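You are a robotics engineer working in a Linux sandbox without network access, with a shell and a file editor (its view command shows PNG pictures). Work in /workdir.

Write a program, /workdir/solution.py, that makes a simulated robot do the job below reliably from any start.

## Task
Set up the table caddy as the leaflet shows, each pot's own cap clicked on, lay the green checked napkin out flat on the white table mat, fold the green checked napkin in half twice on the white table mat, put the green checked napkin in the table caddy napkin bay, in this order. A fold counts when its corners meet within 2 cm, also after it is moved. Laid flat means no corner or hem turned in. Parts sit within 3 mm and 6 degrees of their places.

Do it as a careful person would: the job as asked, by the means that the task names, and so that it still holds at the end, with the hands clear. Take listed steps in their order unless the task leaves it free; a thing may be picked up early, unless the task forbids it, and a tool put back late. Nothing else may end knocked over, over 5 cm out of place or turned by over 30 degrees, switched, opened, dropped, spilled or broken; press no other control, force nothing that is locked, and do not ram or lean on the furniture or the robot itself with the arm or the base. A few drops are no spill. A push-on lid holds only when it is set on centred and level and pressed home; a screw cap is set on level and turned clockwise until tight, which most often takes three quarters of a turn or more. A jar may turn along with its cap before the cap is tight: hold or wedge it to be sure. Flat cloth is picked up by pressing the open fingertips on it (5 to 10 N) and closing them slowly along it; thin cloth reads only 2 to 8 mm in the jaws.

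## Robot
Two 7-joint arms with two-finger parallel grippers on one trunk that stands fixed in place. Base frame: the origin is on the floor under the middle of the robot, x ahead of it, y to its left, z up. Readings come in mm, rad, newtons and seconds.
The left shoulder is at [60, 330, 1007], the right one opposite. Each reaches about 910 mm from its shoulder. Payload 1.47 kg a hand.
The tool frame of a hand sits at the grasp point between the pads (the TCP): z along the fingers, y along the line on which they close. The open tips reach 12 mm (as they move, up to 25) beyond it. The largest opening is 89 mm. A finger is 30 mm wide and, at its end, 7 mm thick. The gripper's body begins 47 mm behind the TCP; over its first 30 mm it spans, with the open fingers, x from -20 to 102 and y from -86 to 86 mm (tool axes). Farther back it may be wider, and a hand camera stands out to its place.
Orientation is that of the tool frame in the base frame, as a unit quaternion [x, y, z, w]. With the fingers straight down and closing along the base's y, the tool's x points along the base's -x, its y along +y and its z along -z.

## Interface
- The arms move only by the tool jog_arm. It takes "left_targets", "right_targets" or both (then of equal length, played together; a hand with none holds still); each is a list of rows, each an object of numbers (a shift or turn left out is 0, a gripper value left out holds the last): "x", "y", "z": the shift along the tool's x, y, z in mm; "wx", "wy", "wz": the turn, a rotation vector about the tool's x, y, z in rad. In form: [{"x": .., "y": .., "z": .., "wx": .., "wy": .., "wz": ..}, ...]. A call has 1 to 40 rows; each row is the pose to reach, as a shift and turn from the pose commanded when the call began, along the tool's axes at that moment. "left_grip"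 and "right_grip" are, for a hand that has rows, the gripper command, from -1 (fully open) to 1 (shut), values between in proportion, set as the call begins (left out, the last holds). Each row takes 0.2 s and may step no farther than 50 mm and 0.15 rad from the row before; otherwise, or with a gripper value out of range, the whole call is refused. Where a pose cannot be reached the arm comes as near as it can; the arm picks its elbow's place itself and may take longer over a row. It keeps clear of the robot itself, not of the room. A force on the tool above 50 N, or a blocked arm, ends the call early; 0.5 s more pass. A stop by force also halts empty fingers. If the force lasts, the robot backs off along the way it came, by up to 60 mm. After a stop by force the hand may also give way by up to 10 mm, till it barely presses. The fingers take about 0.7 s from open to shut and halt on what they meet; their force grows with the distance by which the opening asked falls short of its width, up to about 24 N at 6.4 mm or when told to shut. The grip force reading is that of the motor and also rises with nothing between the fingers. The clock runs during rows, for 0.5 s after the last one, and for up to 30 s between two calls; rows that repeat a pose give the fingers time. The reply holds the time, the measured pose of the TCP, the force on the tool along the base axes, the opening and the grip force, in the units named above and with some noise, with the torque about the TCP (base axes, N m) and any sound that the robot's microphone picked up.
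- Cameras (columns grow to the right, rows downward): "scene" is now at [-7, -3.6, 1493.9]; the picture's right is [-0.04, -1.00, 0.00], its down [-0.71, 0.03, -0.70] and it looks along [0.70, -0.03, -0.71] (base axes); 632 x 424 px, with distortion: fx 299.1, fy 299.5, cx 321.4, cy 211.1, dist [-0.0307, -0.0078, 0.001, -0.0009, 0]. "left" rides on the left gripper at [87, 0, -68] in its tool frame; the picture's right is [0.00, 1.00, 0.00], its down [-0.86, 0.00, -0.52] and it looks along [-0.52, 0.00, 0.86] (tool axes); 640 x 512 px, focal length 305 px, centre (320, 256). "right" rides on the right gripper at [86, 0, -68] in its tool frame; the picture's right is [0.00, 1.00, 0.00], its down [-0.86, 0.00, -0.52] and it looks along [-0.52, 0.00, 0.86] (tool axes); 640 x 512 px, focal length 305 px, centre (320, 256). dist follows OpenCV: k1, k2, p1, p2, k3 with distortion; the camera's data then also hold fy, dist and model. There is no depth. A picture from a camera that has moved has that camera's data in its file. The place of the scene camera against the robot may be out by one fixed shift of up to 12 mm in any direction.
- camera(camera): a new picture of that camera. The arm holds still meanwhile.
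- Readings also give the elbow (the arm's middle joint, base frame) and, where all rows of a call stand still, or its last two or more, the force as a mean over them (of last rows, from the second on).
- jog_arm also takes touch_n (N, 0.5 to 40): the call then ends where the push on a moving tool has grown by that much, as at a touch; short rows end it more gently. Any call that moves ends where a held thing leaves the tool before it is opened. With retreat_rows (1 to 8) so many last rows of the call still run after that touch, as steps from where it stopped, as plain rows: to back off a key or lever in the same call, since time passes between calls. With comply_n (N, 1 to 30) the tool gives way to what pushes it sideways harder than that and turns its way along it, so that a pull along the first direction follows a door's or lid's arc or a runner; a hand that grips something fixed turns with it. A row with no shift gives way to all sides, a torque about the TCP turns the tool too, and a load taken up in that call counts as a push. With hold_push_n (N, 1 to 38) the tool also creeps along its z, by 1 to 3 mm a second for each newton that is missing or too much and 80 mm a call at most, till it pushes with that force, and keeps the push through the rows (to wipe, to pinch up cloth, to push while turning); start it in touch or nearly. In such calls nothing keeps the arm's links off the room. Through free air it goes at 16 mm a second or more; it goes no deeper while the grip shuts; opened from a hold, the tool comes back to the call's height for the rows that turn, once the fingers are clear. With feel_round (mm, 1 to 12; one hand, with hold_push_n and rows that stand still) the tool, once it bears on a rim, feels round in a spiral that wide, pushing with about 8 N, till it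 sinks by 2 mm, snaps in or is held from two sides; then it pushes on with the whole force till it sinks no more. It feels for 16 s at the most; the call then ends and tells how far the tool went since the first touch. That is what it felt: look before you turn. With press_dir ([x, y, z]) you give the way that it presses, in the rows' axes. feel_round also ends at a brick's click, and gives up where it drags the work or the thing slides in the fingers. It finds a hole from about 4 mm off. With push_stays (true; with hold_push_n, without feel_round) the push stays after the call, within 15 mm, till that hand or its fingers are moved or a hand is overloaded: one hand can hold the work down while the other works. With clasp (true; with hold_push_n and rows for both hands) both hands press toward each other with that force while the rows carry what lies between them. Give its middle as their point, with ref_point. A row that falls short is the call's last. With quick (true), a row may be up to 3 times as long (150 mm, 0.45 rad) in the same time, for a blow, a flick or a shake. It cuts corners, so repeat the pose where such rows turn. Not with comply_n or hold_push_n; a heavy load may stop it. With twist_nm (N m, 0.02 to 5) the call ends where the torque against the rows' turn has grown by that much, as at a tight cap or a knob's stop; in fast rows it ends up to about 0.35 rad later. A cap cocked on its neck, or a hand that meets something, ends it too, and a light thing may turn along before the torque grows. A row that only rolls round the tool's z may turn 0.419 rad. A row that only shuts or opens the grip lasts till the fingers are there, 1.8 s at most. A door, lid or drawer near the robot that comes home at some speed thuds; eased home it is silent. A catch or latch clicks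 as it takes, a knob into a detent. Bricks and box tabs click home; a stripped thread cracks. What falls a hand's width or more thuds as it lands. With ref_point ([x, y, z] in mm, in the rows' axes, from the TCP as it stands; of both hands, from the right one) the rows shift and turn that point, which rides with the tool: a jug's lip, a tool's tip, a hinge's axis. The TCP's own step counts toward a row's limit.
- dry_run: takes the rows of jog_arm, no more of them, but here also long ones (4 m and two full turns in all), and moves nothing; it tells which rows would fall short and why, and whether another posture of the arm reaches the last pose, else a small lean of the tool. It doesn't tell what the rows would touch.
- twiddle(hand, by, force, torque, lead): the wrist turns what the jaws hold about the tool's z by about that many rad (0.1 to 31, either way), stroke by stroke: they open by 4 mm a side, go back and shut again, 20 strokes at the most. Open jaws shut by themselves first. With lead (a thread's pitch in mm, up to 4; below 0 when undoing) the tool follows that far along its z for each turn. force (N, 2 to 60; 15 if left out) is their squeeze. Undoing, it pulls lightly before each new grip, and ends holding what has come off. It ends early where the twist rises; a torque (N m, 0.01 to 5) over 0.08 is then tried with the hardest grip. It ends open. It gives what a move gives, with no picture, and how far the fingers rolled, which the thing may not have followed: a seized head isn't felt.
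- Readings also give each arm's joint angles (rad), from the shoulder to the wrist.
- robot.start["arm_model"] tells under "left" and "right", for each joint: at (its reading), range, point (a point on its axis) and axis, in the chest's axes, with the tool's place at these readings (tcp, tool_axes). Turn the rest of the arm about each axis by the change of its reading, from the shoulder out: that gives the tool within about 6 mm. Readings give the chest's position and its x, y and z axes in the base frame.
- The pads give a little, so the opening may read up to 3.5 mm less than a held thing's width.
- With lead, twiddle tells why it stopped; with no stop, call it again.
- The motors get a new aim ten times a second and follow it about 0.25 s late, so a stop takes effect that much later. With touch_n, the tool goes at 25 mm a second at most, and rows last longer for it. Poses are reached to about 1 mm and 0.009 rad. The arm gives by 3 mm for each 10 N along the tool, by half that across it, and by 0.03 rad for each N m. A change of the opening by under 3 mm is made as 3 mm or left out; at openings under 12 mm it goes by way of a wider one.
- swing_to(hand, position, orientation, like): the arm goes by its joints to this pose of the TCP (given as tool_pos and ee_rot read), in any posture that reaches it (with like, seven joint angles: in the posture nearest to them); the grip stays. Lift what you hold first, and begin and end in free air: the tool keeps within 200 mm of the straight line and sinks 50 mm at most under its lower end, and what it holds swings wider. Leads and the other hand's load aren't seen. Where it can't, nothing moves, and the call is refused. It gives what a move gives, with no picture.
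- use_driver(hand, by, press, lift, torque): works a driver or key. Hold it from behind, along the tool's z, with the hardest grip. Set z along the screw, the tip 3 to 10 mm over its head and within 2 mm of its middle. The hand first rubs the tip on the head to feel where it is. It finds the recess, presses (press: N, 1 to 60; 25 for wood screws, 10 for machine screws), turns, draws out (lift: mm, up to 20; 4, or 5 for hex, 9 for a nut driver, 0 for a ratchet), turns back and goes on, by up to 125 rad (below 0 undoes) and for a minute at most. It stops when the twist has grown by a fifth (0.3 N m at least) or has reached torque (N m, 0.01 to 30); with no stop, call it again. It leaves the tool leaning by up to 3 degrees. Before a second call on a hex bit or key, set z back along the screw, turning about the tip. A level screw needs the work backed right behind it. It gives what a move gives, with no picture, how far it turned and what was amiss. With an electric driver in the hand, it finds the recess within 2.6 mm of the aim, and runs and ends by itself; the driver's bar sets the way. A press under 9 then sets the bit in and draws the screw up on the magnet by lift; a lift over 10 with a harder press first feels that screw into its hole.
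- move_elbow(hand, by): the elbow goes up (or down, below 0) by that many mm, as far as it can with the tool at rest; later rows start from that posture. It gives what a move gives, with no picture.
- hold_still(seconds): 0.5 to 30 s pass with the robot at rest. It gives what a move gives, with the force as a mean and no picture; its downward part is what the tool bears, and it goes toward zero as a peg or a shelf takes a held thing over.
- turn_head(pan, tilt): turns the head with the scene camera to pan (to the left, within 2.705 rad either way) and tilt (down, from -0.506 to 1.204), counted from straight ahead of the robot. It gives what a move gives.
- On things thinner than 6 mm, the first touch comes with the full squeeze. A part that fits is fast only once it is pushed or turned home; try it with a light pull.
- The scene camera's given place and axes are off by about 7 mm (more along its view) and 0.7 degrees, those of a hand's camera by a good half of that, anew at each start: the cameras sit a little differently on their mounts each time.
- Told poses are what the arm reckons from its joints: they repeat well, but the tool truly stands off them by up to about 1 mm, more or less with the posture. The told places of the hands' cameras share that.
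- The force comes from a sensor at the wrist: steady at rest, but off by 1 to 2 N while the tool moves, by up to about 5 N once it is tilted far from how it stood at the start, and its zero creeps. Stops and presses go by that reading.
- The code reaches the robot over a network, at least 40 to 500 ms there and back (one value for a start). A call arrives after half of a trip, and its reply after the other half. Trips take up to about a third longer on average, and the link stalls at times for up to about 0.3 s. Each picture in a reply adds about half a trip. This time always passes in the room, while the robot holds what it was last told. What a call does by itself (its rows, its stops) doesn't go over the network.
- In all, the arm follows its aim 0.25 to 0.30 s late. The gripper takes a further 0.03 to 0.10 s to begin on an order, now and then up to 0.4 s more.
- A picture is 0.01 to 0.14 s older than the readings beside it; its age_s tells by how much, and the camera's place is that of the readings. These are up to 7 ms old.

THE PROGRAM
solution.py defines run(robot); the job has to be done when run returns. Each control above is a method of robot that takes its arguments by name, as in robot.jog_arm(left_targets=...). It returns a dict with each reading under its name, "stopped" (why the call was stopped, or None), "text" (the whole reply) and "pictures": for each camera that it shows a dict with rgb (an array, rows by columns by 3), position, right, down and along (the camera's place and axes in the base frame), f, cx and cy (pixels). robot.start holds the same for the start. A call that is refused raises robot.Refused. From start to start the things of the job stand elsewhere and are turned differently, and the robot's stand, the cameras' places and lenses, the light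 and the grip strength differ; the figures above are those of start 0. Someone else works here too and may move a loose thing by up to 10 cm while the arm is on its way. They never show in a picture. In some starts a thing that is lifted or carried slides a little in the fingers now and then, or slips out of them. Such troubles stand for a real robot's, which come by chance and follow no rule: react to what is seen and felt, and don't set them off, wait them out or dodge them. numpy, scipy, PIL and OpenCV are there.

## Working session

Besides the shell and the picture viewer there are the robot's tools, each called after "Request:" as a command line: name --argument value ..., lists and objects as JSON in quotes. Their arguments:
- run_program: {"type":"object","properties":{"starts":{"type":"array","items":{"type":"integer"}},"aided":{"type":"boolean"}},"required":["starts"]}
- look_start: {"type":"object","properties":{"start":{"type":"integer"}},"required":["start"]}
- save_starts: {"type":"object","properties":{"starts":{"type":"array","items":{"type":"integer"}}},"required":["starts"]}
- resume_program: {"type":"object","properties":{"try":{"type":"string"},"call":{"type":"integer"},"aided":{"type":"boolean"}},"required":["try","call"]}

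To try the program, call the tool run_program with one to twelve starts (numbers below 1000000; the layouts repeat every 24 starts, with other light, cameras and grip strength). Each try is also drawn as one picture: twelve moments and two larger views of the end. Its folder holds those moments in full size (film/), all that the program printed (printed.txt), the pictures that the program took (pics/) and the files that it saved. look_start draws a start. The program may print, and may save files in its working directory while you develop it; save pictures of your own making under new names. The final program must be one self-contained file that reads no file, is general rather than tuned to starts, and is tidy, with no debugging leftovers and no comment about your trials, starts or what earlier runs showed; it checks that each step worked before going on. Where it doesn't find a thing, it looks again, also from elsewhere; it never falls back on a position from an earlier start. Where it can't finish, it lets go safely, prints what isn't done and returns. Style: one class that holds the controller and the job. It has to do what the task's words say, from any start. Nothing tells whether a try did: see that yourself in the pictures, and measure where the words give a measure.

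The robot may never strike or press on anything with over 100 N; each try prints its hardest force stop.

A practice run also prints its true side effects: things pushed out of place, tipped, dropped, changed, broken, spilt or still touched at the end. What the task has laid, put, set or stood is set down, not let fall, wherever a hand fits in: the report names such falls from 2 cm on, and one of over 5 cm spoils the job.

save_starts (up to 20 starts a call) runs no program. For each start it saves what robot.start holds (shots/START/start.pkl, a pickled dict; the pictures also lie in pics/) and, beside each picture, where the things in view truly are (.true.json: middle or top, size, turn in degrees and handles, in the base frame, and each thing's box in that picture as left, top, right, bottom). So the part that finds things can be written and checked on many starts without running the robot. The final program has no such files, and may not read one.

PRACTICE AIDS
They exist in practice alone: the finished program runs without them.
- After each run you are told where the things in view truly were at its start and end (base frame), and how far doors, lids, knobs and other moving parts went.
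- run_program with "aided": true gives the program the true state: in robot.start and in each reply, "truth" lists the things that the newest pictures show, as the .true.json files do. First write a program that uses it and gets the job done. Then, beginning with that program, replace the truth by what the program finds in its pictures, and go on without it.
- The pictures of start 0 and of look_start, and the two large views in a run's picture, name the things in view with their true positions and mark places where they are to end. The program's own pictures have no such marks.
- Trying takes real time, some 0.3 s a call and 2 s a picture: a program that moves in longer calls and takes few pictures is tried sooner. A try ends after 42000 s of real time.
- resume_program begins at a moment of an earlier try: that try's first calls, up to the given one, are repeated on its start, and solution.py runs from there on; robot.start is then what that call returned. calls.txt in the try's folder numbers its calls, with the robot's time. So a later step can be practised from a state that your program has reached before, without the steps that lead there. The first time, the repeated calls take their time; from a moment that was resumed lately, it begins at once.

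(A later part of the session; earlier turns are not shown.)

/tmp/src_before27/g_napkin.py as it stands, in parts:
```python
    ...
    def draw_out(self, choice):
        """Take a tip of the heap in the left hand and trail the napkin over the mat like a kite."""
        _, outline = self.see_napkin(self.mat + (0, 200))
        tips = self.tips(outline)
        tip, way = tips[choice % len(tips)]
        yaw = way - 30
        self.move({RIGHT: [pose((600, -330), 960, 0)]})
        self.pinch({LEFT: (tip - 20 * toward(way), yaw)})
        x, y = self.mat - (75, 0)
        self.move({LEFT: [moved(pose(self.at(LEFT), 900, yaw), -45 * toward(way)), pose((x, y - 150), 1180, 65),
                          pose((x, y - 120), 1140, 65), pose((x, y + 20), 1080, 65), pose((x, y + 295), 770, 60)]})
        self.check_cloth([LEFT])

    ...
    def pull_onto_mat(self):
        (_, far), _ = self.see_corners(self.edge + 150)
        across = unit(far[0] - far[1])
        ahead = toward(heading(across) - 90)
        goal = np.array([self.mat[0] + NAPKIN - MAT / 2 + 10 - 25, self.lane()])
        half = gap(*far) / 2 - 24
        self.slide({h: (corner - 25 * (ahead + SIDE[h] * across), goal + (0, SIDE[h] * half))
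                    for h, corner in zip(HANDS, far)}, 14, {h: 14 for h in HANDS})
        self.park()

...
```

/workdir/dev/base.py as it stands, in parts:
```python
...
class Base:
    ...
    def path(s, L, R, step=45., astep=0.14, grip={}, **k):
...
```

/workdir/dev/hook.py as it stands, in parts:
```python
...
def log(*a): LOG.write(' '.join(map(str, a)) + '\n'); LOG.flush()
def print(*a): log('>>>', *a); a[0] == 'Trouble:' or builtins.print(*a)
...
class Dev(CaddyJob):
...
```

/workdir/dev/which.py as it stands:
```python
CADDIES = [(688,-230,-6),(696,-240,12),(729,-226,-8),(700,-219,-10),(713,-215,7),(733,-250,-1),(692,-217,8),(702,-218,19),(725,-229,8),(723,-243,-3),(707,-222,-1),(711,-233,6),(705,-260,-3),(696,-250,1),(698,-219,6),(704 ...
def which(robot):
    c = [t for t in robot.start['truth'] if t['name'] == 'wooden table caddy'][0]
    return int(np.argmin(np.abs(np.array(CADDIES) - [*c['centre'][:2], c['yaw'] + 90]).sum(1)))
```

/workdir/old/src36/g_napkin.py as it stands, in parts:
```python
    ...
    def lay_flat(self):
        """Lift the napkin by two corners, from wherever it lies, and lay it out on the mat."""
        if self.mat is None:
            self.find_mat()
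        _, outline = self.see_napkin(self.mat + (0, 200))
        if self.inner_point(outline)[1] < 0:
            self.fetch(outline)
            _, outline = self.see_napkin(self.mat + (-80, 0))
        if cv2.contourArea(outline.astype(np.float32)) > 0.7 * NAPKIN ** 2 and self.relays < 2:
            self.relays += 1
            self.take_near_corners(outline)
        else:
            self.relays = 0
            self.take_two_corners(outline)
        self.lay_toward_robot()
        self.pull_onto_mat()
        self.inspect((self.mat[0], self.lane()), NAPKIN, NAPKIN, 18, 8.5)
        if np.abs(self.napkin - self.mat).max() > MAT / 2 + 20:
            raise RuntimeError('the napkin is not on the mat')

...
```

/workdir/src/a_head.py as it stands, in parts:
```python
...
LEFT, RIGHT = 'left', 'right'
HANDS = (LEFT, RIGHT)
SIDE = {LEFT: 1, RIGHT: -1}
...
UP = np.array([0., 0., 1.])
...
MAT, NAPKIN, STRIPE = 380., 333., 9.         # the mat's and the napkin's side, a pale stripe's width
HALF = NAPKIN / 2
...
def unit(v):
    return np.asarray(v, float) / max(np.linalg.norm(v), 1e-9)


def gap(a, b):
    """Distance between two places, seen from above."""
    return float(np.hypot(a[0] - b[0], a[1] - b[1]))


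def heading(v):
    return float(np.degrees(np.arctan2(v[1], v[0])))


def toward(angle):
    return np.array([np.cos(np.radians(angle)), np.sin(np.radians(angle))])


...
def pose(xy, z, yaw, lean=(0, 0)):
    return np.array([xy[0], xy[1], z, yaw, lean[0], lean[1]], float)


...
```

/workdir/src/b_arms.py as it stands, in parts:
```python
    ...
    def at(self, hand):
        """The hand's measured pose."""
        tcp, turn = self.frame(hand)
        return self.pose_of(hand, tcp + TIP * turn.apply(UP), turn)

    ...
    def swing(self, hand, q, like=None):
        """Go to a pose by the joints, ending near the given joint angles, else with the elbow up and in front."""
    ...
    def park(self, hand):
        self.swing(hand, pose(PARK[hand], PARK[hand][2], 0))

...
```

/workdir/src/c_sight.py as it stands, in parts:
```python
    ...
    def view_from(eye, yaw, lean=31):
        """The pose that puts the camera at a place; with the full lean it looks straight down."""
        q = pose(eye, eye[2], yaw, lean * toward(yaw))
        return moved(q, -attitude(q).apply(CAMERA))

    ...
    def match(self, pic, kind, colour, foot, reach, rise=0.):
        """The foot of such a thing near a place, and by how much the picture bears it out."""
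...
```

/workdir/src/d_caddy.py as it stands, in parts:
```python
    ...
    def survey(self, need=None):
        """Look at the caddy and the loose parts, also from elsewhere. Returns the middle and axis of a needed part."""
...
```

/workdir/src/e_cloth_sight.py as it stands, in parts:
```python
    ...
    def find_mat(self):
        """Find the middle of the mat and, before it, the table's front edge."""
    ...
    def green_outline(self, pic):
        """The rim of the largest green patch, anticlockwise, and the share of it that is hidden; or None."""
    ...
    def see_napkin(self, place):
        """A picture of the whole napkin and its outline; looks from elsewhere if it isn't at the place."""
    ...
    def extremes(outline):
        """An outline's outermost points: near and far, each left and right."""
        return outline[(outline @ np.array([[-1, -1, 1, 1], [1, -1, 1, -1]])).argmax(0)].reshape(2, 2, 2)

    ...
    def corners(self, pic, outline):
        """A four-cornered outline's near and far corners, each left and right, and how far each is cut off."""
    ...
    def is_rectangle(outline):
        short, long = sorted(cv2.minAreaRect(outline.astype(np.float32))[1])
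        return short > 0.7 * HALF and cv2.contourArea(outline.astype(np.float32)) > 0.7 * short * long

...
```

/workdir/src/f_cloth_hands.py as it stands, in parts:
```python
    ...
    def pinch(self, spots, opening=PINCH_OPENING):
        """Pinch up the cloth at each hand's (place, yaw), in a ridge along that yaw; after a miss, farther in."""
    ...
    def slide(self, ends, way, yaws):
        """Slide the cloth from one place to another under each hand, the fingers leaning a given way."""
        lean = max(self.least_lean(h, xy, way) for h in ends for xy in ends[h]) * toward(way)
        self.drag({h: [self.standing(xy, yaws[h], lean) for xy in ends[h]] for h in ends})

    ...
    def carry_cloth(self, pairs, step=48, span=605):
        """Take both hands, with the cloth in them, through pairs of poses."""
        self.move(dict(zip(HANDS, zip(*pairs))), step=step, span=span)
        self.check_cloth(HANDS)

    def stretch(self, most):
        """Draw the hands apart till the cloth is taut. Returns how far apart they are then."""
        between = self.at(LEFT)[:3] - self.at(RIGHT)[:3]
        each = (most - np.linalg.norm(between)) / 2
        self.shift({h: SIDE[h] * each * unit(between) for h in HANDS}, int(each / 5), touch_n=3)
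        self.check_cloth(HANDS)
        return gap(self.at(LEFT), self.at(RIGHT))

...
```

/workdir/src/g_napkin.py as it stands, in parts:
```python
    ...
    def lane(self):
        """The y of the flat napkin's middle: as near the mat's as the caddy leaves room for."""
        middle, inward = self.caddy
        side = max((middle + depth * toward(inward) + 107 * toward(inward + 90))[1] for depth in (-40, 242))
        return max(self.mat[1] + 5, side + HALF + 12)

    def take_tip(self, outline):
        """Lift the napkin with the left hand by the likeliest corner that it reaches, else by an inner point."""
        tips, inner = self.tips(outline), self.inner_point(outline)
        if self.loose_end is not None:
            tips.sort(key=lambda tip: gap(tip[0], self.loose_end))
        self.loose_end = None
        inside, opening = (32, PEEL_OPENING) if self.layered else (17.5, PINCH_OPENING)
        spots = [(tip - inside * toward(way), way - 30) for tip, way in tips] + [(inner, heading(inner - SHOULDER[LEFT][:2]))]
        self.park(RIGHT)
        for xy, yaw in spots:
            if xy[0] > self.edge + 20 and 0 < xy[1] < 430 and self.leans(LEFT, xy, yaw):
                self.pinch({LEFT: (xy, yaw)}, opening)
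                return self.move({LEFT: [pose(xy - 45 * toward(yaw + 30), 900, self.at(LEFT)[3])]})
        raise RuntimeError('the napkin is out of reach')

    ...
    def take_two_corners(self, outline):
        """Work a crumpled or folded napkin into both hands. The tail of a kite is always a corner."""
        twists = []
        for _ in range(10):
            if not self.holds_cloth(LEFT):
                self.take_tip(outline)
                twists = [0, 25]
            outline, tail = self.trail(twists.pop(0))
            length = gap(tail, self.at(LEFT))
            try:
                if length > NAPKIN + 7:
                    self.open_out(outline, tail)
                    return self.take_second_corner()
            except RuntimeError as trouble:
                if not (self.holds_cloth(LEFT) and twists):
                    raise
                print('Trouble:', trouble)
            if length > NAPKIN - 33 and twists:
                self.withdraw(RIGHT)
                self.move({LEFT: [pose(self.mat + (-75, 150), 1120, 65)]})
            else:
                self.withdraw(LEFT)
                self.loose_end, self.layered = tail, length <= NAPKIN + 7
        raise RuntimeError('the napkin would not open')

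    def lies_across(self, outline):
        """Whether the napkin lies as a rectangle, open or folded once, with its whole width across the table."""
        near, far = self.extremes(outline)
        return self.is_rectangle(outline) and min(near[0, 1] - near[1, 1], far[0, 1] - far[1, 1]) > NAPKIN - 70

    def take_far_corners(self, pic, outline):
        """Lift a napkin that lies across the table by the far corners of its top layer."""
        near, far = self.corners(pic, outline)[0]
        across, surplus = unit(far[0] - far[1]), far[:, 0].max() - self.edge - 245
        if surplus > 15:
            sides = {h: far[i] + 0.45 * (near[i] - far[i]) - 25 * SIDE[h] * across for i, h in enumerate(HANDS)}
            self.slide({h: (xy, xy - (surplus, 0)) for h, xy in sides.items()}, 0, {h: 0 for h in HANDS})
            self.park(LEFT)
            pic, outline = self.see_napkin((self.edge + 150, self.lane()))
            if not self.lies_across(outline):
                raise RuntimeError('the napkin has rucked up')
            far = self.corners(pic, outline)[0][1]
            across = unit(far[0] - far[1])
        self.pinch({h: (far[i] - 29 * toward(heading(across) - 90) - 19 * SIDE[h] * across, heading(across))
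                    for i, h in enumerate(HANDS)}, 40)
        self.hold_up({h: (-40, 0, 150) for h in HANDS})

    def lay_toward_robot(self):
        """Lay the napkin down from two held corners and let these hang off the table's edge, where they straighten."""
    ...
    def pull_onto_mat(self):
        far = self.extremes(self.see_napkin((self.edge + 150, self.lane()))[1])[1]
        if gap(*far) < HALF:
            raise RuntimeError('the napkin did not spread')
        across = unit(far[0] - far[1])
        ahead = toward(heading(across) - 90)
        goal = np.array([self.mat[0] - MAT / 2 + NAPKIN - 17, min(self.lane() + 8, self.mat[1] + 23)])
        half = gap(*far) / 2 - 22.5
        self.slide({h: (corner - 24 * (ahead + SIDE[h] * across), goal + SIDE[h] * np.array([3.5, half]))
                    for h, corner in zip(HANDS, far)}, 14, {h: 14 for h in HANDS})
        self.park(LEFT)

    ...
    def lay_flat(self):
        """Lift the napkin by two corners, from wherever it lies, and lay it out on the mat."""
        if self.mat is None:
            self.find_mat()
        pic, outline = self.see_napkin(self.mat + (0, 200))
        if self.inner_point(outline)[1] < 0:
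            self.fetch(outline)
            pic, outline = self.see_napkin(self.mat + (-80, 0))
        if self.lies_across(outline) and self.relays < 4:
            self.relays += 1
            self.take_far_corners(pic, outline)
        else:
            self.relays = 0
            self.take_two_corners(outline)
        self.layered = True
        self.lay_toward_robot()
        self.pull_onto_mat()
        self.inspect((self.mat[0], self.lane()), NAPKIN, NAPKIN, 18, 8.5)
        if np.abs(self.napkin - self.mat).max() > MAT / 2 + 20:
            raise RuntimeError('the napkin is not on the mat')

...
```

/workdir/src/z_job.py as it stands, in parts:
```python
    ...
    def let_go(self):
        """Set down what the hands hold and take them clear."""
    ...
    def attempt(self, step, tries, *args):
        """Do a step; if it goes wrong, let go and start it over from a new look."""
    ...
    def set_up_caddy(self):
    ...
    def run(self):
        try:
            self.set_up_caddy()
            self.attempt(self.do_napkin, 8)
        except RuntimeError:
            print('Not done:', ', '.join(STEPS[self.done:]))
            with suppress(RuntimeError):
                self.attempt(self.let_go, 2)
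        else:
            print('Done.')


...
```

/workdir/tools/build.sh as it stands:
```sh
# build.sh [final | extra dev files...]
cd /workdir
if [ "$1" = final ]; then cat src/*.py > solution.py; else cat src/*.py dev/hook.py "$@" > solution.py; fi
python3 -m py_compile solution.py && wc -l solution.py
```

```bash
cd /workdir && cat > tools/shear2.py <<'EOF'
import sys,glob,re,ast,numpy as np,pickle
sys.path.insert(0,'/workdir/tools'); import offline
R=[]
for run in sys.argv[1:]:
  for d in sorted(glob.glob(f'/workdir/runs/{int(run):03d}_*'),key=lambda d:int(re.findall(r'\d+',d)[-1])):
    L=open(d+'/log.txt').read().split('\n'); n=0
    for i,l in enumerate(L):
        m=re.match(r'\s+look (p\d+_laid)',l)
        if not m: continue
        n+=1; seg=L[i+1:i+14]
        dr=[re.findall(r'[lr](\[[-\d,]+\])',t) for t in seg if 'move<drag' in t]
        fl=[re.match(r'\s+napkin flat (\[\[.*\]\]) (\S+)',t) for t in seg]; fl=[f for f in fl if f]
        if not dr or not fl or float(fl[0][2])<0.96: continue
        F=np.array(ast.literal_eval(fl[0][1]))[:,:2]; c=F-F.mean(0); nr,fr,fll,nl=[int((c@v).argmax()) for v in ((-1,-1),(1,-1),(1,1),(-1,1))]
        u=(F[fr]-F[nr]+F[fll]-F[nl])/2; v=(F[nl]-F[nr]+F[fll]-F[fr])/2
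        if abs(u[0]-331)>8 or abs(v[1]-329)>8: continue
        j=offline.job(); pic,t=offline.pic(j,f'{d}/{m[1]}.pkl'); o=j.green_outline(pic)[0]
        near,far=j.extremes(o); H=np.array([ast.literal_eval(x) for x in dr[0]])
        band=o[abs(o[:,0]-530)<8]; yn=(band[:,1].max()+band[:,1].min())/2
        R.append([n,H[:,1].mean()-yn,far[:,1].mean()-yn,far[0,0]-far[1,0],H[0,0]-H[1,0],u[1],v[0],u@v/333,yn,F[[nr,nl],1].mean(),F[[fr,fll],1].mean()-H[:,1].mean()])
        if n>1: print(run,d.split('start')[-1],' '.join(f'{a:6.1f}' for a in R[-1]))
R=np.array(R); pickle.dump(R,open('/tmp/sh.pkl','wb')); np.set_printoptions(precision=2,suppress=True,linewidth=200)
print('n goal-near far-near farskew handskew | uy vx shear yn yn_end far-hands'); print(R[R[:,0]==1].mean(0),R[R[:,0]==1].std(0),sep='\n')
A=np.c_[R[:,1:5],np.ones(len(R))]
for k in (5,6,7):
    w=np.linalg.lstsq(A,R[:,k],rcond=None)[0]; print(k,w,(A@w-R[:,k]).std(),R[:,k].std())
EOF
python3 tools/shear2.py 28 29 31 32 36 37
```

```text
28 12    2.0  -33.0   -9.0   20.0    0.0    4.0   -0.5    3.5  118.0   85.0    4.0
28 14    2.0  -25.5  -21.0   14.0    0.0  -15.0    5.0   -9.7  110.0  101.0    1.5
28 17    2.0  -31.5   -6.0   -2.0    1.0   -7.0    0.0   -6.9  131.0  108.5    2.0
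28 18    3.0  -27.5   -8.0   -2.0    1.0  -17.5    1.0  -16.0  113.0   97.0   -6.0
28 20    4.0  -20.5  -12.0   26.0    0.0    6.5    7.5   13.6  106.0   87.0    8.0
28 20    6.0  -31.5   -7.0    0.0    0.0  -18.5   13.5   -4.8  117.0   99.5   -4.5
28 21    5.0  -18.0  -27.0   18.0    1.0  -21.5    5.0  -16.0  103.0  102.5   -4.0
29 58    2.0  -25.5    2.0   -2.0    0.0    4.0    8.0   11.7  111.0   79.0   -2.5
32 73    2.0    9.5    1.0    4.0    0.0    9.5    5.0   14.2   78.0   80.5    2.5
37 105    2.0   -1.5    0.0    6.0    1.0    6.5   -6.5    0.0   95.0   86.5   -0.5
37 106    3.0    6.0    1.0    0.0    0.0    1.5    0.5    2.0   86.0   94.0    3.5
37 107    3.0   18.0    9.0  -12.0   -1.0  -10.0   -1.0  -10.8   75.0   98.5   -4.5
37 108    2.0   -0.5   -7.0    2.0    0.0   -4.5   -3.5   -7.9   94.0   94.5   -3.5
37 109    2.0   10.0   -8.0   18.0    0.0    4.5   -0.5    4.0   83.0   86.5   -2.0
37 109    3.0    3.0    1.0    0.0    2.0   -2.0   -0.5   -2.5   90.0   90.5   -4.5
37 110    2.0    5.0   -5.0   12.0    1.0    5.0   -4.0    0.9   85.0   84.5   -0.5
37 111    3.0   14.5  -17.0   10.0    0.0   -9.5    1.0   -8.3   78.0  103.5    1.5
37 113    2.0   15.0   -4.0    8.0    0.0   -4.5    8.0    3.6   88.0  104.0   -3.5
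37 113    3.0    4.0   10.0  -16.0    1.0    0.0    0.5    0.5   99.0  102.0   -1.0
37 113    4.0   -3.0    7.0  -22.0    0.0  -11.5   -0.5  -11.7  107.0  112.5   -3.0
37 114    2.0   11.0  -24.0   16.0    0.0  -12.5   -2.5  -14.8   81.0  108.0    3.5
37 115    2.0   23.0  -10.0   20.0    0.0    2.5   -0.5    2.0   70.0   84.5   -6.0
37 115    4.0    5.0    7.0   -6.0    0.0   -4.5   -4.5   -8.7   88.0   96.0   -1.5
37 115    6.0   10.5   -3.0    4.0    2.0    1.5    0.5    2.0   83.0   89.0   -3.0
37 116    2.0    2.0   -2.0   -2.0   -1.0    1.5   -1.0    0.5   91.0   96.5    5.0
37 116    3.0   31.5  -12.0   30.0    1.0  -10.5    6.0   -4.4   61.0   88.5  -14.5
n goal-near far-near farskew handskew | uy vx shear yn yn_end far-hands
[  1.    -0.56 -11.63   4.63   0.15  -5.58  -1.08  -6.57  91.3   94.24  -2.08]
[ 0.   16.64  5.56  7.57  0.65  3.83  2.84  3.26 14.04  6.02  2.26]
5 [ 0.11  0.61  0.44 -0.41 -1.02] 4.090447607061679 5.7382424998914825
6 [-0.08  0.1   0.06  0.69  0.07] 3.336334263894585 3.6155686133792293
7 [ 0.03  0.7   0.49  0.31 -0.95] 4.178903308762948 5.650531485188723
```

```bash
cd /workdir && cat > tools/shear3.py <<'EOF'
import sys,glob,re,ast,numpy as np,pickle
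R=[]
for run in sys.argv[1:]:
  for d in sorted(glob.glob(f'/workdir/runs/{int(run):03d}_*'),key=lambda d:int(re.findall(r'\d+',d)[-1])):
    n=0; A=None
    for l in open(d+'/log.txt'):
        m=re.match(r'\s+napkin (laid|flat) (\[\[.*\]\]) (\S+)',l)
        if not m: continue
        K=np.array(ast.literal_eval(m[2]))
        if m[1]=='laid': A=K; n+=1; continue
        if A is None or float(m[3])<.96: continue
        F=K[:,:2]; c=F-F.mean(0); nr,fr,fl,nl=[int((c@v).argmax()) for v in ((-1,-1),(1,-1),(1,1),(-1,1))]
        u=(F[fr]-F[nr]+F[fl]-F[nl])/2; v=(F[nl]-F[nr]+F[fl]-F[fr])/2
        if abs(u[0]-331)>8 or abs(v[1]-329)>8 or abs(A[fl,1]-A[fr,1]-329)>10: A=None; continue
        uy0=(A[fr,1]+A[fl,1]-A[nr,1]-A[nl,1])/2; vx0=A[fl,0]-A[fr,0]
        R.append([int(run),n,uy0,vx0,(F[[fr,fl],1]-A[[fr,fl],1]).mean(),F[fl,0]-F[fr,0]-vx0,u[1],v[0],u@v/333,A[nl,2]-A[nr,2]]); A=None
R=np.array(R); np.set_printoptions(precision=2,suppress=True,linewidth=200)
print('run n uy0 vx0 dy dskew | uy vx shear dz')
for r in sorted(set(R[:,0])): S=R[(R[:,0]==r)&(R[:,1]==1)]; print(len(S),S.mean(0),S.std(0)[2:])
print(R[R[:,1]>1])
A=np.c_[R[:,2:6],np.ones(len(R))]
for k in (6,7,8):
    w=np.linalg.lstsq(A,R[:,k],rcond=None)[0]; print(k,w,(A@w-R[:,k]).std(),R[:,k].std())
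EOF
python3 tools/shear3.py 28 29 31 32 36 37
```

```text
run n uy0 vx0 dy dskew | uy vx shear dz
8 [ 28.     1.   -14.75   8.    -7.5   -4.75  -9.06   1.    -7.9    6.12] [3.19 2.6  3.94 2.77 1.93 1.46 2.48 2.76]
9 [ 29.     1.   -14.94   5.56 -11.61  -4.   -10.06  -0.5  -10.37   2.33] [1.79 3.02 3.08 3.37 1.82 2.78 1.3  2.16]
9 [31.    1.   -9.56  2.22  6.11 -0.89 -6.22 -0.67 -6.79 -0.44] [6.79 7.64 5.92 7.29 2.06 1.33 2.42 4.99]
9 [32.    1.   -6.83  1.44 22.5  -2.44 -2.94 -3.   -5.92 -3.67] [12.38 11.24 10.48 11.7   3.21  2.3   1.95 11.83]
11 [ 36.     1.   -11.64   6.27  23.18  -6.73  -2.14  -2.91  -5.03   1.91] [7.95 6.82 6.59 6.47 1.57 2.28 1.6  6.79]
12 [ 37.     1.   -16.38   9.    25.33  -8.    -4.67  -1.42  -6.01   4.75] [3.22 3.06 3.78 2.89 2.44 1.88 1.52 2.52]
[[ 28.     2.   -10.    19.   -17.5  -19.     4.    -0.5    3.45  16.  ]
 [ 28.     2.   -28.    16.     1.   -12.   -15.     5.    -9.71  21.  ]
 [ 28.     2.    -5.    -1.   -21.     2.    -7.     0.    -6.92  -5.  ]
 [ 28.     6.    -6.5    0.   -32.5   13.   -18.5   13.5   -4.77   8.  ]
 [ 28.     5.   -38.5   17.     4.5  -13.   -21.5    5.   -15.96  22.  ]
 [ 37.     2.     0.5    2.    -1.    -7.     6.5   -6.5    0.    -2.  ]
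 [ 37.     3.     1.5    3.     3.5   -1.     1.5    0.5    1.98  -4.  ]
 [ 37.     3.    33.   -14.     7.5   12.   -10.    -1.   -10.85  21.  ]
 [ 37.     2.    -9.     1.     6.    -2.    -4.5   -3.5   -7.94  -2.  ]
 [ 37.     2.   -13.    17.    18.   -16.     4.5   -0.5    3.98  14.  ]
 [ 37.     3.     0.    -3.     0.5    3.    -2.    -0.5   -2.48  -5.  ]
 [ 37.     2.    -4.     9.    11.5  -12.     5.    -4.     0.95   6.  ]
 [ 37.     3.   -30.    10.    31.    -7.    -9.5    1.    -8.35  18.  ]
 [ 37.     2.   -11.5    9.    19.    -3.    -4.5    8.     3.55  14.  ]
 [ 37.     3.    18.   -18.    -6.    18.     0.     0.5    0.5  -15.  ]
 [ 37.     4.    11.   -22.   -10.5   22.   -11.5   -0.5  -11.67 -19.  ]
 [ 37.     2.   -36.5   18.    35.   -16.   -12.5   -2.5  -14.79  10.  ]
 [ 37.     2.   -19.5   23.    34.5  -22.     2.5   -0.5    1.99  17.  ]
 [ 37.     4.     2.5   -6.    -3.    10.    -4.5   -4.5   -8.73 -26.  ]
 [ 37.     6.    -2.     2.    12.     0.     1.5    0.5    1.98   2.  ]
 [ 37.     2.     2.5   -4.     4.     3.     1.5   -1.     0.47  -8.  ]]
6 [ 0.51 -0.19  0.08 -0.74 -2.59] 2.8240299917671257 5.1677050469867005
7 [ 0.02  0.92 -0.02  0.92 -1.39] 1.412508920527684 3.1791939977365886
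8 [ 0.52  0.73  0.06  0.2  -3.93] 2.8040076908556197 4.119797887926406
```

```bash
cd /workdir && python3 - <<'EOF'
def sub(f,a,b):
    s=open(f).read(); assert s.count(a)==1,(f,a,s.count(a)); open(f,'w').write(s.replace(a,b))
G='src/g_napkin.py'
sub(G,'''goal + SIDE[h] * np.array([3.5, half]))''','''goal + (0, SIDE[h] * half))''')
sub(G,'''        """Lift the napkin with the left hand by the likeliest corner that it reaches, else by an inner point."""''',
'''        """Lift the napkin with the left hand by its likeliest corner; where it lies in layers, by the top one alone."""''')
sub(G,'''                twists = [0, 25]
''','''                twists = [0] if self.layered else [0, 25]
''')
sub(G,'''                if length > NAPKIN + 7:
''','''                if length > NAPKIN + 7 and not self.layered:
''')
sub(G,'''tail, length <= NAPKIN + 7''','''tail, length <= NAPKIN + 7 and not self.layered''')
sub(G,'''        """Whether the napkin lies as a rectangle, open or folded once, with its whole width across the table."""
        near, far = self.extremes(outline)
        return self.is_rectangle(outline) and min(near[0, 1] - near[1, 1], far[0, 1] - far[1, 1]) > NAPKIN - 70
''','''        """Whether the napkin lies open, with its whole width across the table."""
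        near, far = self.extremes(outline)
        return min(near[0, 1] - near[1, 1], far[0, 1] - far[1, 1]) > NAPKIN - 80 and (far - near)[:, 0].mean() > HALF + 35
''')
sub(G,'''    def take_far_corners(self, pic, outline):
        """Lift a napkin that lies across the table by the far corners of its top layer."""
        near, far = self.corners(pic, outline)[0]
        across, surplus = unit(far[0] - far[1]), far[:, 0].max() - self.edge - 245
        if surplus > 15:
            sides = {h: far[i] + 0.45 * (near[i] - far[i]) - 25 * SIDE[h] * across for i, h in enumerate(HANDS)}
            self.slide({h: (xy, xy - (surplus, 0)) for h, xy in sides.items()}, 0, {h: 0 for h in HANDS})
            self.park(LEFT)
            pic, outline = self.see_napkin((self.edge + 150, self.lane()))
            if not self.lies_across(outline):
                raise RuntimeError('the napkin has rucked up')
            far = self.corners(pic, outline)[0][1]
            across = unit(far[0] - far[1])
        self.pinch({h: (far[i] - 29 * toward(heading(across) - 90) - 19 * SIDE[h] * across, heading(across))
                    for i, h in enumerate(HANDS)}, 40)
''','''    def see_across(self):
        """A picture and the outline of the napkin, which has to lie across the table's front."""
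        pic, outline = self.see_napkin((self.edge + 150, self.lane()))
        if not (self.lies_across(outline) and self.is_rectangle(outline)):
            raise RuntimeError('the napkin did not spread')
        return pic, outline

    def take_far_corners(self, outline):
        """Lift a napkin that lies across the table by its far corners."""
        near, far = self.extremes(outline)
        across, surplus = unit(far[0] - far[1]), far[:, 0].max() - self.edge - 235
        if surplus > 15:
            sides = {h: far[i] + 0.45 * (near[i] - far[i]) - 25 * SIDE[h] * across for i, h in enumerate(HANDS)}
            self.slide({h: (xy, xy - (surplus, 0)) for h, xy in sides.items()}, 0, {h: 0 for h in HANDS})
            self.park(LEFT)
        far = self.corners(*self.see_across())[0][1]
        across = unit(far[0] - far[1])
        self.pinch({h: (far[i] - 25 * toward(heading(across) - 90) + inset * across, heading(across))
                    for i, (h, inset) in enumerate(zip(HANDS, (-17, 23)))}, 40)
''')
sub(G,'''        far = self.extremes(self.see_napkin((self.edge + 150, self.lane()))[1])[1]
        if gap(*far) < HALF:
            raise RuntimeError('the napkin did not spread')
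''','''        far = self.extremes(self.see_across()[1])[1]
''')
sub(G,'''        pic, outline = self.see_napkin(self.mat + (0, 200))
''','''        _, outline = self.see_napkin(self.mat + (0, 200))
''')
sub(G,'''            pic, outline = self.see_napkin(self.mat + (-80, 0))
        if self.lies_across(outline) and self.relays < 4:
            self.relays += 1
            self.take_far_corners(pic, outline)''','''            _, outline = self.see_napkin(self.mat + (-80, 0))
        if self.lies_across(outline) and self.is_rectangle(outline) and self.relays < 2:
            self.relays += 1
            self.take_far_corners(outline)''')
sub(G,'''        return min(near[0, 1] - near[1, 1], far[0, 1] - far[1, 1]) > NAPKIN - 80 and (far - near)[:, 0].mean() > HALF + 35
''','''        width, depth = min(near[0, 1] - near[1, 1], far[0, 1] - far[1, 1]), (far - near)[:, 0].mean()
        return self.is_rectangle(outline) and width > NAPKIN - 80 and depth > HALF + 35
''')
sub(G,'''if not (self.lies_across(outline) and self.is_rectangle(outline)):''','''if not self.lies_across(outline):''')
sub(G,'''if self.lies_across(outline) and self.is_rectangle(outline) and self.relays < 2:''','''if self.lies_across(outline) and self.relays < 2:''')
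sub('src/z_job.py','self.do_napkin, 8','self.do_napkin, 10')
EOF
cat > /tmp/la.py <<'EOF'
import sys,glob,re,numpy as np
sys.path.insert(0,'/workdir/tools'); import offline
for f in sorted(glob.glob('/workdir/runs/03[1267]_*/p*_laid.pkl'))+sorted(glob.glob('/workdir/runs/037_*/p*_fold1.pkl'))[:6]:
    j=offline.job(); pic,t=offline.pic(j,f); o=j.green_outline(pic)[0]; near,far=j.extremes(o)
    w=min(near[0,1]-near[1,1],far[0,1]-far[1,1]); d=(far-near)[:,0].mean()
    if not j.lies_across(o) or w<300 or d<240: print(f.split('runs/')[1],t['lies_open'],w,d,j.is_rectangle(o),j.lies_across(o))
EOF
python3 /tmp/la.py; grep -h "STRETCH 420" runs/03[67]_*/log.txt | awk '{print $3}' | tr '\n' ' '
```

```text
036_start103/p38_laid.pkl 0.69 306.0 217.0 True True
037_start105/p67_laid.pkl 0.71 288.0 234.0 True True
037_start106/p34_laid.pkl 0.43 252.0 120.0 False False
037_start107/p31_laid.pkl 0.46 260.0 110.0 False False
037_start107/p35_laid.pkl 0.8 282.0 262.0 True True
037_start108/p47_laid.pkl 0.46 232.0 146.0 False False
037_start110/p34_laid.pkl 0.39 298.0 89.0 True False
037_start111/p30_laid.pkl 0.45 204.0 139.0 False False
037_start115/p43_laid.pkl 0.9 296.0 288.0 True True
037_start116/p54_laid.pkl 0.75 278.0 241.0 True True
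037_start105/p45_fold1.pkl 0.51 318.0 155.0 True False
037_start106/p32_fold1.pkl 0.5 324.0 161.0 True False
037_start106/p45_fold1.pkl 0.51 328.0 158.0 True False
037_start107/p29_fold1.pkl 0.49 320.0 159.0 True False
037_start107/p37_fold1.pkl 0.5 320.0 156.0 True False
037_start108/p28_fold1.pkl 0.51 316.0 160.0 True False
374 376 325 370 374 311 382 342 362 376 348 358 333 383 328 372 376 368 369 368 315 375 309 339 300 380 290 278 280 367 356 293 368 400 320 267 381 331 291 351 356 346 367 379 296 362 372 349 346 373 310 317 
```

```bash
cd /workdir && cat > dev/c11.py <<'EOF'
# whole job with variants of relaxing the hanging napkin, then a forced redo from the bay, capped in time
class Enough(Exception): pass
def main(job):
    k = which(job.robot); mock = type(job.robot).__name__ == 'Mock'
    log('   VAR', k, k % 4)
    if mock: job.stretch = lambda most: (Dev.stretch(job, most), 300)[1]
    try:
        if mock: job.park(LEFT); job.swing(RIGHT, job.view_from((660, -340, 1060), -70)); job.survey()
        else: job.set_up_caddy()
    except RuntimeError: log('>>> Trouble: CADDY GIVEN UP'); job.let_go(); job.park(RIGHT)
    lay, call, t0 = job.lay_toward_robot, job.call, job.state['time']
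    def relax(v):
        here = [job.at(h) for h in HANDS]; apart = gap(*here) - 3; y = (here[0][1] + here[1][1]) / 2
        def tilted(a):
            return [pose((700, y + SIDE[h] * apart / 2 * np.cos(np.radians(a))), 1105 - SIDE[h] * apart / 2 * np.sin(np.radians(a)), 90) for h in HANDS]
        if v == 1: job.call('hold_still', seconds=25)
        if v == 2: job.carry_cloth([tilted(a) for a in (16, -13, 10, -6, 3, 0)], 30)
        if v == 3: job.carry_cloth([tilted(20)], 30); job.call('hold_still', seconds=1.5); job.carry_cloth([tilted(0)], 30)
        if v in (2, 3): job.carry_cloth([here])
    def varied(): relax(k % 4); lay()
    def timed(name, **a):
        if name == 'camera' and job.state['time'] > t0 + 600: call(name, **a); raise Enough()
        return call(name, **a)
    job.lay_toward_robot, job.call = varied, timed
    if mock:
        job.find_mat(); job.take_far_corners(job.see_napkin(job.mat)[1])
        for v in (1, 2, 3): relax(v)
        job.lay_toward_robot(); return
    try:
        job.attempt(job.do_napkin, 10); log('   DONE'); log('   ROUND')
        job.attempt(job.do_napkin, 10); log('   DONE')
    except (Enough, RuntimeError): log('   ENOUGH')
EOF
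bash tools/build.sh dev/which.py dev/c11.py; cat tools/mock.py | head -70; R=runs/031_start66; python3 tools/mock.py 18 $R/p0[123]_*.pkl $R/p23_*.pkl $R/p28_flat.pkl $R/p27_laid.pkl $R/p24_*.pkl 2>&1 | tail -32 | cut -c1-200
```

```text
1569 solution.py
"""Kinematic stand-in: checks row limits and replays saved pictures. usage: mock.py START pkl..."""
import sys, os, pickle, numpy as np, runpy, tempfile
from scipy.spatial.transform import Rotation as Rot
sys.path.insert(0,'/workdir/tools'); import ik
class Refused(Exception): pass
class Mock:
    Refused = Refused
    def __init__(s, start, pics):
        s.start = pickle.load(open(f'/workdir/shots/{start}/start.pkl', 'rb')); s.pics = pics; s.n = 0
        s.start['truth'] = __import__('json').load(open(f'/workdir/shots/{start}/pics/000_scene.true.json'))['things']
        s.st = {k: v for k, v in s.start.items() if k not in ('pictures', 'truth', 'arm_model')}; s.st['text'] = 'taken'; s.st['stopped'] = None
    def follow(s, h, p, R, q=None, it=4):
        q, err, el = ik.solve(h, s.st[h + '_joint angles'] if q is None else q, np.array(p), R, it=it)
        s.st[h + '_joint angles'] = q.round(3).tolist(); s.st[h + '_elbow'] = el.round().tolist()
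        if err > 3 or (h == 'left' and el[1] > 375): s.warn.append((s.n + 1, h[0], int(err), int(el[1])))
    warn = []
    def out(s): s.n += 1; return dict(s.st)
    def jog_arm(s, **k):
        for h in ('left', 'right'):
            rows = k.get(h + '_targets')
            if not rows: continue
            assert 1 <= len(rows) <= 40
            p0 = np.array(s.st[h + '_tool_pos']); R0 = Rot.from_quat(s.st[h + '_ee_rot']); p, R = np.zeros(3), Rot.identity()
            for r in rows:
                q = np.array([r.get(a, 0) for a in 'xyz']); Q = Rot.from_rotvec([r.get(a, 0) for a in ('wx', 'wy', 'wz')])
                if np.linalg.norm(q - p) > 50 or (R.inv() * Q).magnitude() > 0.15: raise Refused(f'row too long {np.linalg.norm(q-p)} {(R.inv()*Q).magnitude()}')
                p, R = q, Q
                if not k.get('touch_n'): s.follow(h, p0 + R0.apply(p), R0 * R)
            if k.get('touch_n'): p = p * 0.3
            s.st[h + '_tool_pos'] = (p0 + R0.apply(p)).tolist(); s.st[h + '_ee_rot'] = (R0 * R).as_quat().tolist()
            if h + '_grip' in k: assert -1 <= k[h + '_grip'] <= 1; s.st[h + '_grip_width'] = max(2., (1 - k[h + '_grip']) * 44.5)
        s.st['time'] = round(s.st['time'] + 0.5 + 0.2 * len(rows or k.get('left_targets')), 1)
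        return s.out()
    def swing_to(s, hand, position, orientation, like=None):
        s.follow(hand, position, Rot.from_quat(orientation), like, 40)
        s.st[hand + '_tool_pos'] = list(position); s.st[hand + '_ee_rot'] = list(orientation); s.st['time'] += 2; return s.out()
    def camera(s, camera):
        D = pickle.load(open(s.pics.pop(0) if len(s.pics) > 1 else s.pics[0], 'rb'))
        return {'text': 'taken', 'stopped': None, 'pictures': {camera: D['pic']}, 'truth': D.get('truth')}
    def hold_still(s, seconds): return s.out()
    def turn_head(s, pan, tilt): return s.out()
    def move_elbow(s, hand, by): return s.out()
if __name__ == '__main__':
    pics = [os.path.abspath(p) for p in sys.argv[2:]]; os.chdir(tempfile.mkdtemp())
    m = Mock(int(sys.argv[1]), pics); runpy.run_path('/workdir/solution.py')['run'](m); print('ok', m.n, 'calls', m.st['time'], 's', os.getcwd(), 'warn', list({w[:2]: w for w in m.warn}.values()))
CRASH  is out of reach')
RuntimeError: the napkin is out of reach

ok 15 calls 25.0 s /tmp/tmpg_3h_psc warn []
```

```bash
cd /workdir && tail -22 /tmp/tmpg_3h_psc/log.txt | cut -c1-200; ls runs/031_start66/ | tr '\n' ' '
```

```text
Traceback (most recent call last):
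  File "/workdir/solution.py", line 1531, in run
    try: main(job)
         ~~~~^^^^^
  File "/workdir/solution.py", line 1563, in main
    job.find_mat(); job.take_far_corners(job.see_napkin(job.mat)[1])
                    ~~~~~~~~~~~~~~~~~~~~^^^^^^^^^^^^^^^^^^^^^^^^^^^^
  File "/workdir/solution.py", line 1215, in take_far_corners
    self.pinch({h: (far[i] - 25 * toward(heading(across) - 90) + inset * across, heading(across))
    ~~~~~~~~~~^^^^^^^^^^^^^^^^^^^^^^^^^^^^^^^^^^^^^^^^^^^^^^^^^^^^^^^^^^^^^^^^^^^^^^^^^^^^^^^^^^^
  File "/workdir/solution.py", line 1033, in pinch
    self.hover({h: stand(h, 0) for h in spots}, opening)
                   ~~~~~^^^^^^
  File "/workdir/solution.py", line 1031, in stand
    return self.standing(xy, yaw, self.least_lean(hand, xy, yaw) * toward(yaw))
                                  ~~~~~~~~~~~~~~~^^^^^^^^^^^^^^^
  File "/workdir/solution.py", line 1009, in least_lean
    raise RuntimeError('the napkin is out of reach')
RuntimeError: the napkin is out of reach

calls.txt film film.png log.txt p01_survey.pkl p02_survey.pkl p03_survey.pkl p04_pick_part.pkl p05_seat_part.pkl p06_put_pot.pkl p07_pick_part.pkl p08_seat_part.pkl p09_put_pot.pkl p10_pick_part.pkl p11_seat_part.pkl p12_put_pot.pkl p13_pick_part.pkl p14_seat_part.pkl p15_put_cap.pkl p16_put_cap.pkl p17_pick_part.pkl p18_seat_part.pkl p19_put_cap.pkl p20_pick_part.pkl p21_seat_part.pkl p22_put_cap.pkl p23_look_down.pkl p24_look_down.pkl p25_kite.pkl p26_mid.pkl p27_laid.pkl p28_flat.pkl p29_fold1.pkl p30_turned.pkl p31_edge2.pkl p32_fold2.pkl p33_edge.pkl p34_put_in_bay.pkl p35_end.pkl pics printed.txt solution.py 
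```

```bash
cd /workdir && R=runs/031_start66; python3 tools/mock.py 18 $R/p0[123]_*.pkl $R/p23_*.pkl $R/p28_flat.pkl runs/037_start113/p33_look_down.pkl $R/p24_*.pkl 2>&1 | tail -3 | cut -c1-200; D=$(ls -dt /tmp/tmp*/ | head -1); tail -22 $D/log.txt | cut -c1-170
```

```text
ok 38 calls 58.8 s /tmp/tmpaz9vwwr6 warn []
#24 t=30 shift<press_on l[711,256,743,92,0,0] w=40.0 Fz=0.0 e=274
#25 t=31 shift<pinch l[711,256,743,92,0,0] w=2.0 Fz=0.0 e=274
#26 t=32 shift<press_on r[723,-39,750,92,-1,26] w=40.0 Fz=0.0 e=-299
#27 t=33 shift<press_on r[723,-39,750,92,-1,26] w=40.0 Fz=0.0 e=-298
#28 t=33 shift<pinch r[723,-39,750,92,-1,26] w=2.0 Fz=0.0 e=-298
#29 t=34 shift<pinch l[711,256,768,92,0,0] w=2.0 Fz=0.0 e=275 r[723,-39,775,92,-1,26] w=2.0 Fz=0.0 e=-299
#30 t=36 move<carry_cloth l[700,240,1085,90,13,-2] w=2.0 Fz=0.0 e=290 r[700,-20,1085,90,22,11] w=2.0 Fz=0.0 e=-275
#31 t=39 shift<stretch l[700,254,1085,90,13,-2] w=2.0 Fz=0.0 e=290 r[700,-34,1085,90,22,11] w=2.0 Fz=0.0 e=-275
   STRETCH 350 287
#32 t=39 main
#33 t=41 move<carry_cloth l[700,252,1105,90,15,-2] w=2.0 Fz=0.0 e=294 r[700,-32,1105,90,24,11] w=2.0 Fz=0.0 e=-280
#34 t=42 move<carry_cloth l[700,254,1085,90,13,-2] w=2.0 Fz=0.0 e=294 r[700,-34,1085,90,22,11] w=2.0 Fz=0.0 e=-282
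#35 t=43 move<carry_cloth l[700,243,1056,90,10,-1] w=2.0 Fz=0.0 e=288 r[700,-23,1154,90,29,14] w=2.0 Fz=0.0 e=-282
#36 t=43 main
#37 t=44 move<carry_cloth l[700,252,1105,90,15,-2] w=2.0 Fz=0.0 e=294 r[700,-32,1105,90,24,11] w=2.0 Fz=0.0 e=-280
#38 t=45 move<carry_cloth l[700,254,1085,90,13,-2] w=2.0 Fz=0.0 e=294 r[700,-34,1085,90,22,11] w=2.0 Fz=0.0 e=-282
#39 t=47 move<carry_cloth l[700,252,1105,90,15,-2] w=2.0 Fz=0.0 e=294 r[700,-32,1105,90,24,11] w=2.0 Fz=0.0 e=-280
#40 t=48 move<carry_cloth l[700,254,1085,90,13,-2] w=2.0 Fz=0.0 e=293 r[700,-34,1085,90,22,11] w=2.0 Fz=0.0 e=-282
#41 t=50 move<carry_cloth l[879,251,1052,90,45,-4] w=2.0 Fz=0.0 e=287 r[879,-31,1052,90,59,22] w=2.0 Fz=0.0 e=-267
#42 t=54 move<carry_cloth l[497,222,756,90,-2,0] w=2.0 Fz=0.0 e=279 r[497,-60,756,90,0,0] w=2.0 Fz=0.0 e=-280
#43 t=57 move<lay_toward_robot l[599,231,900,90,0,0] w=36.0 Fz=0.0 e=286 r[599,-51,900,90,0,0] w=36.0 Fz=0.0 e=-278
#44 t=59 swing<park l[680,390,900,0,0,0] w=36.0 Fz=0.0 e=349
```

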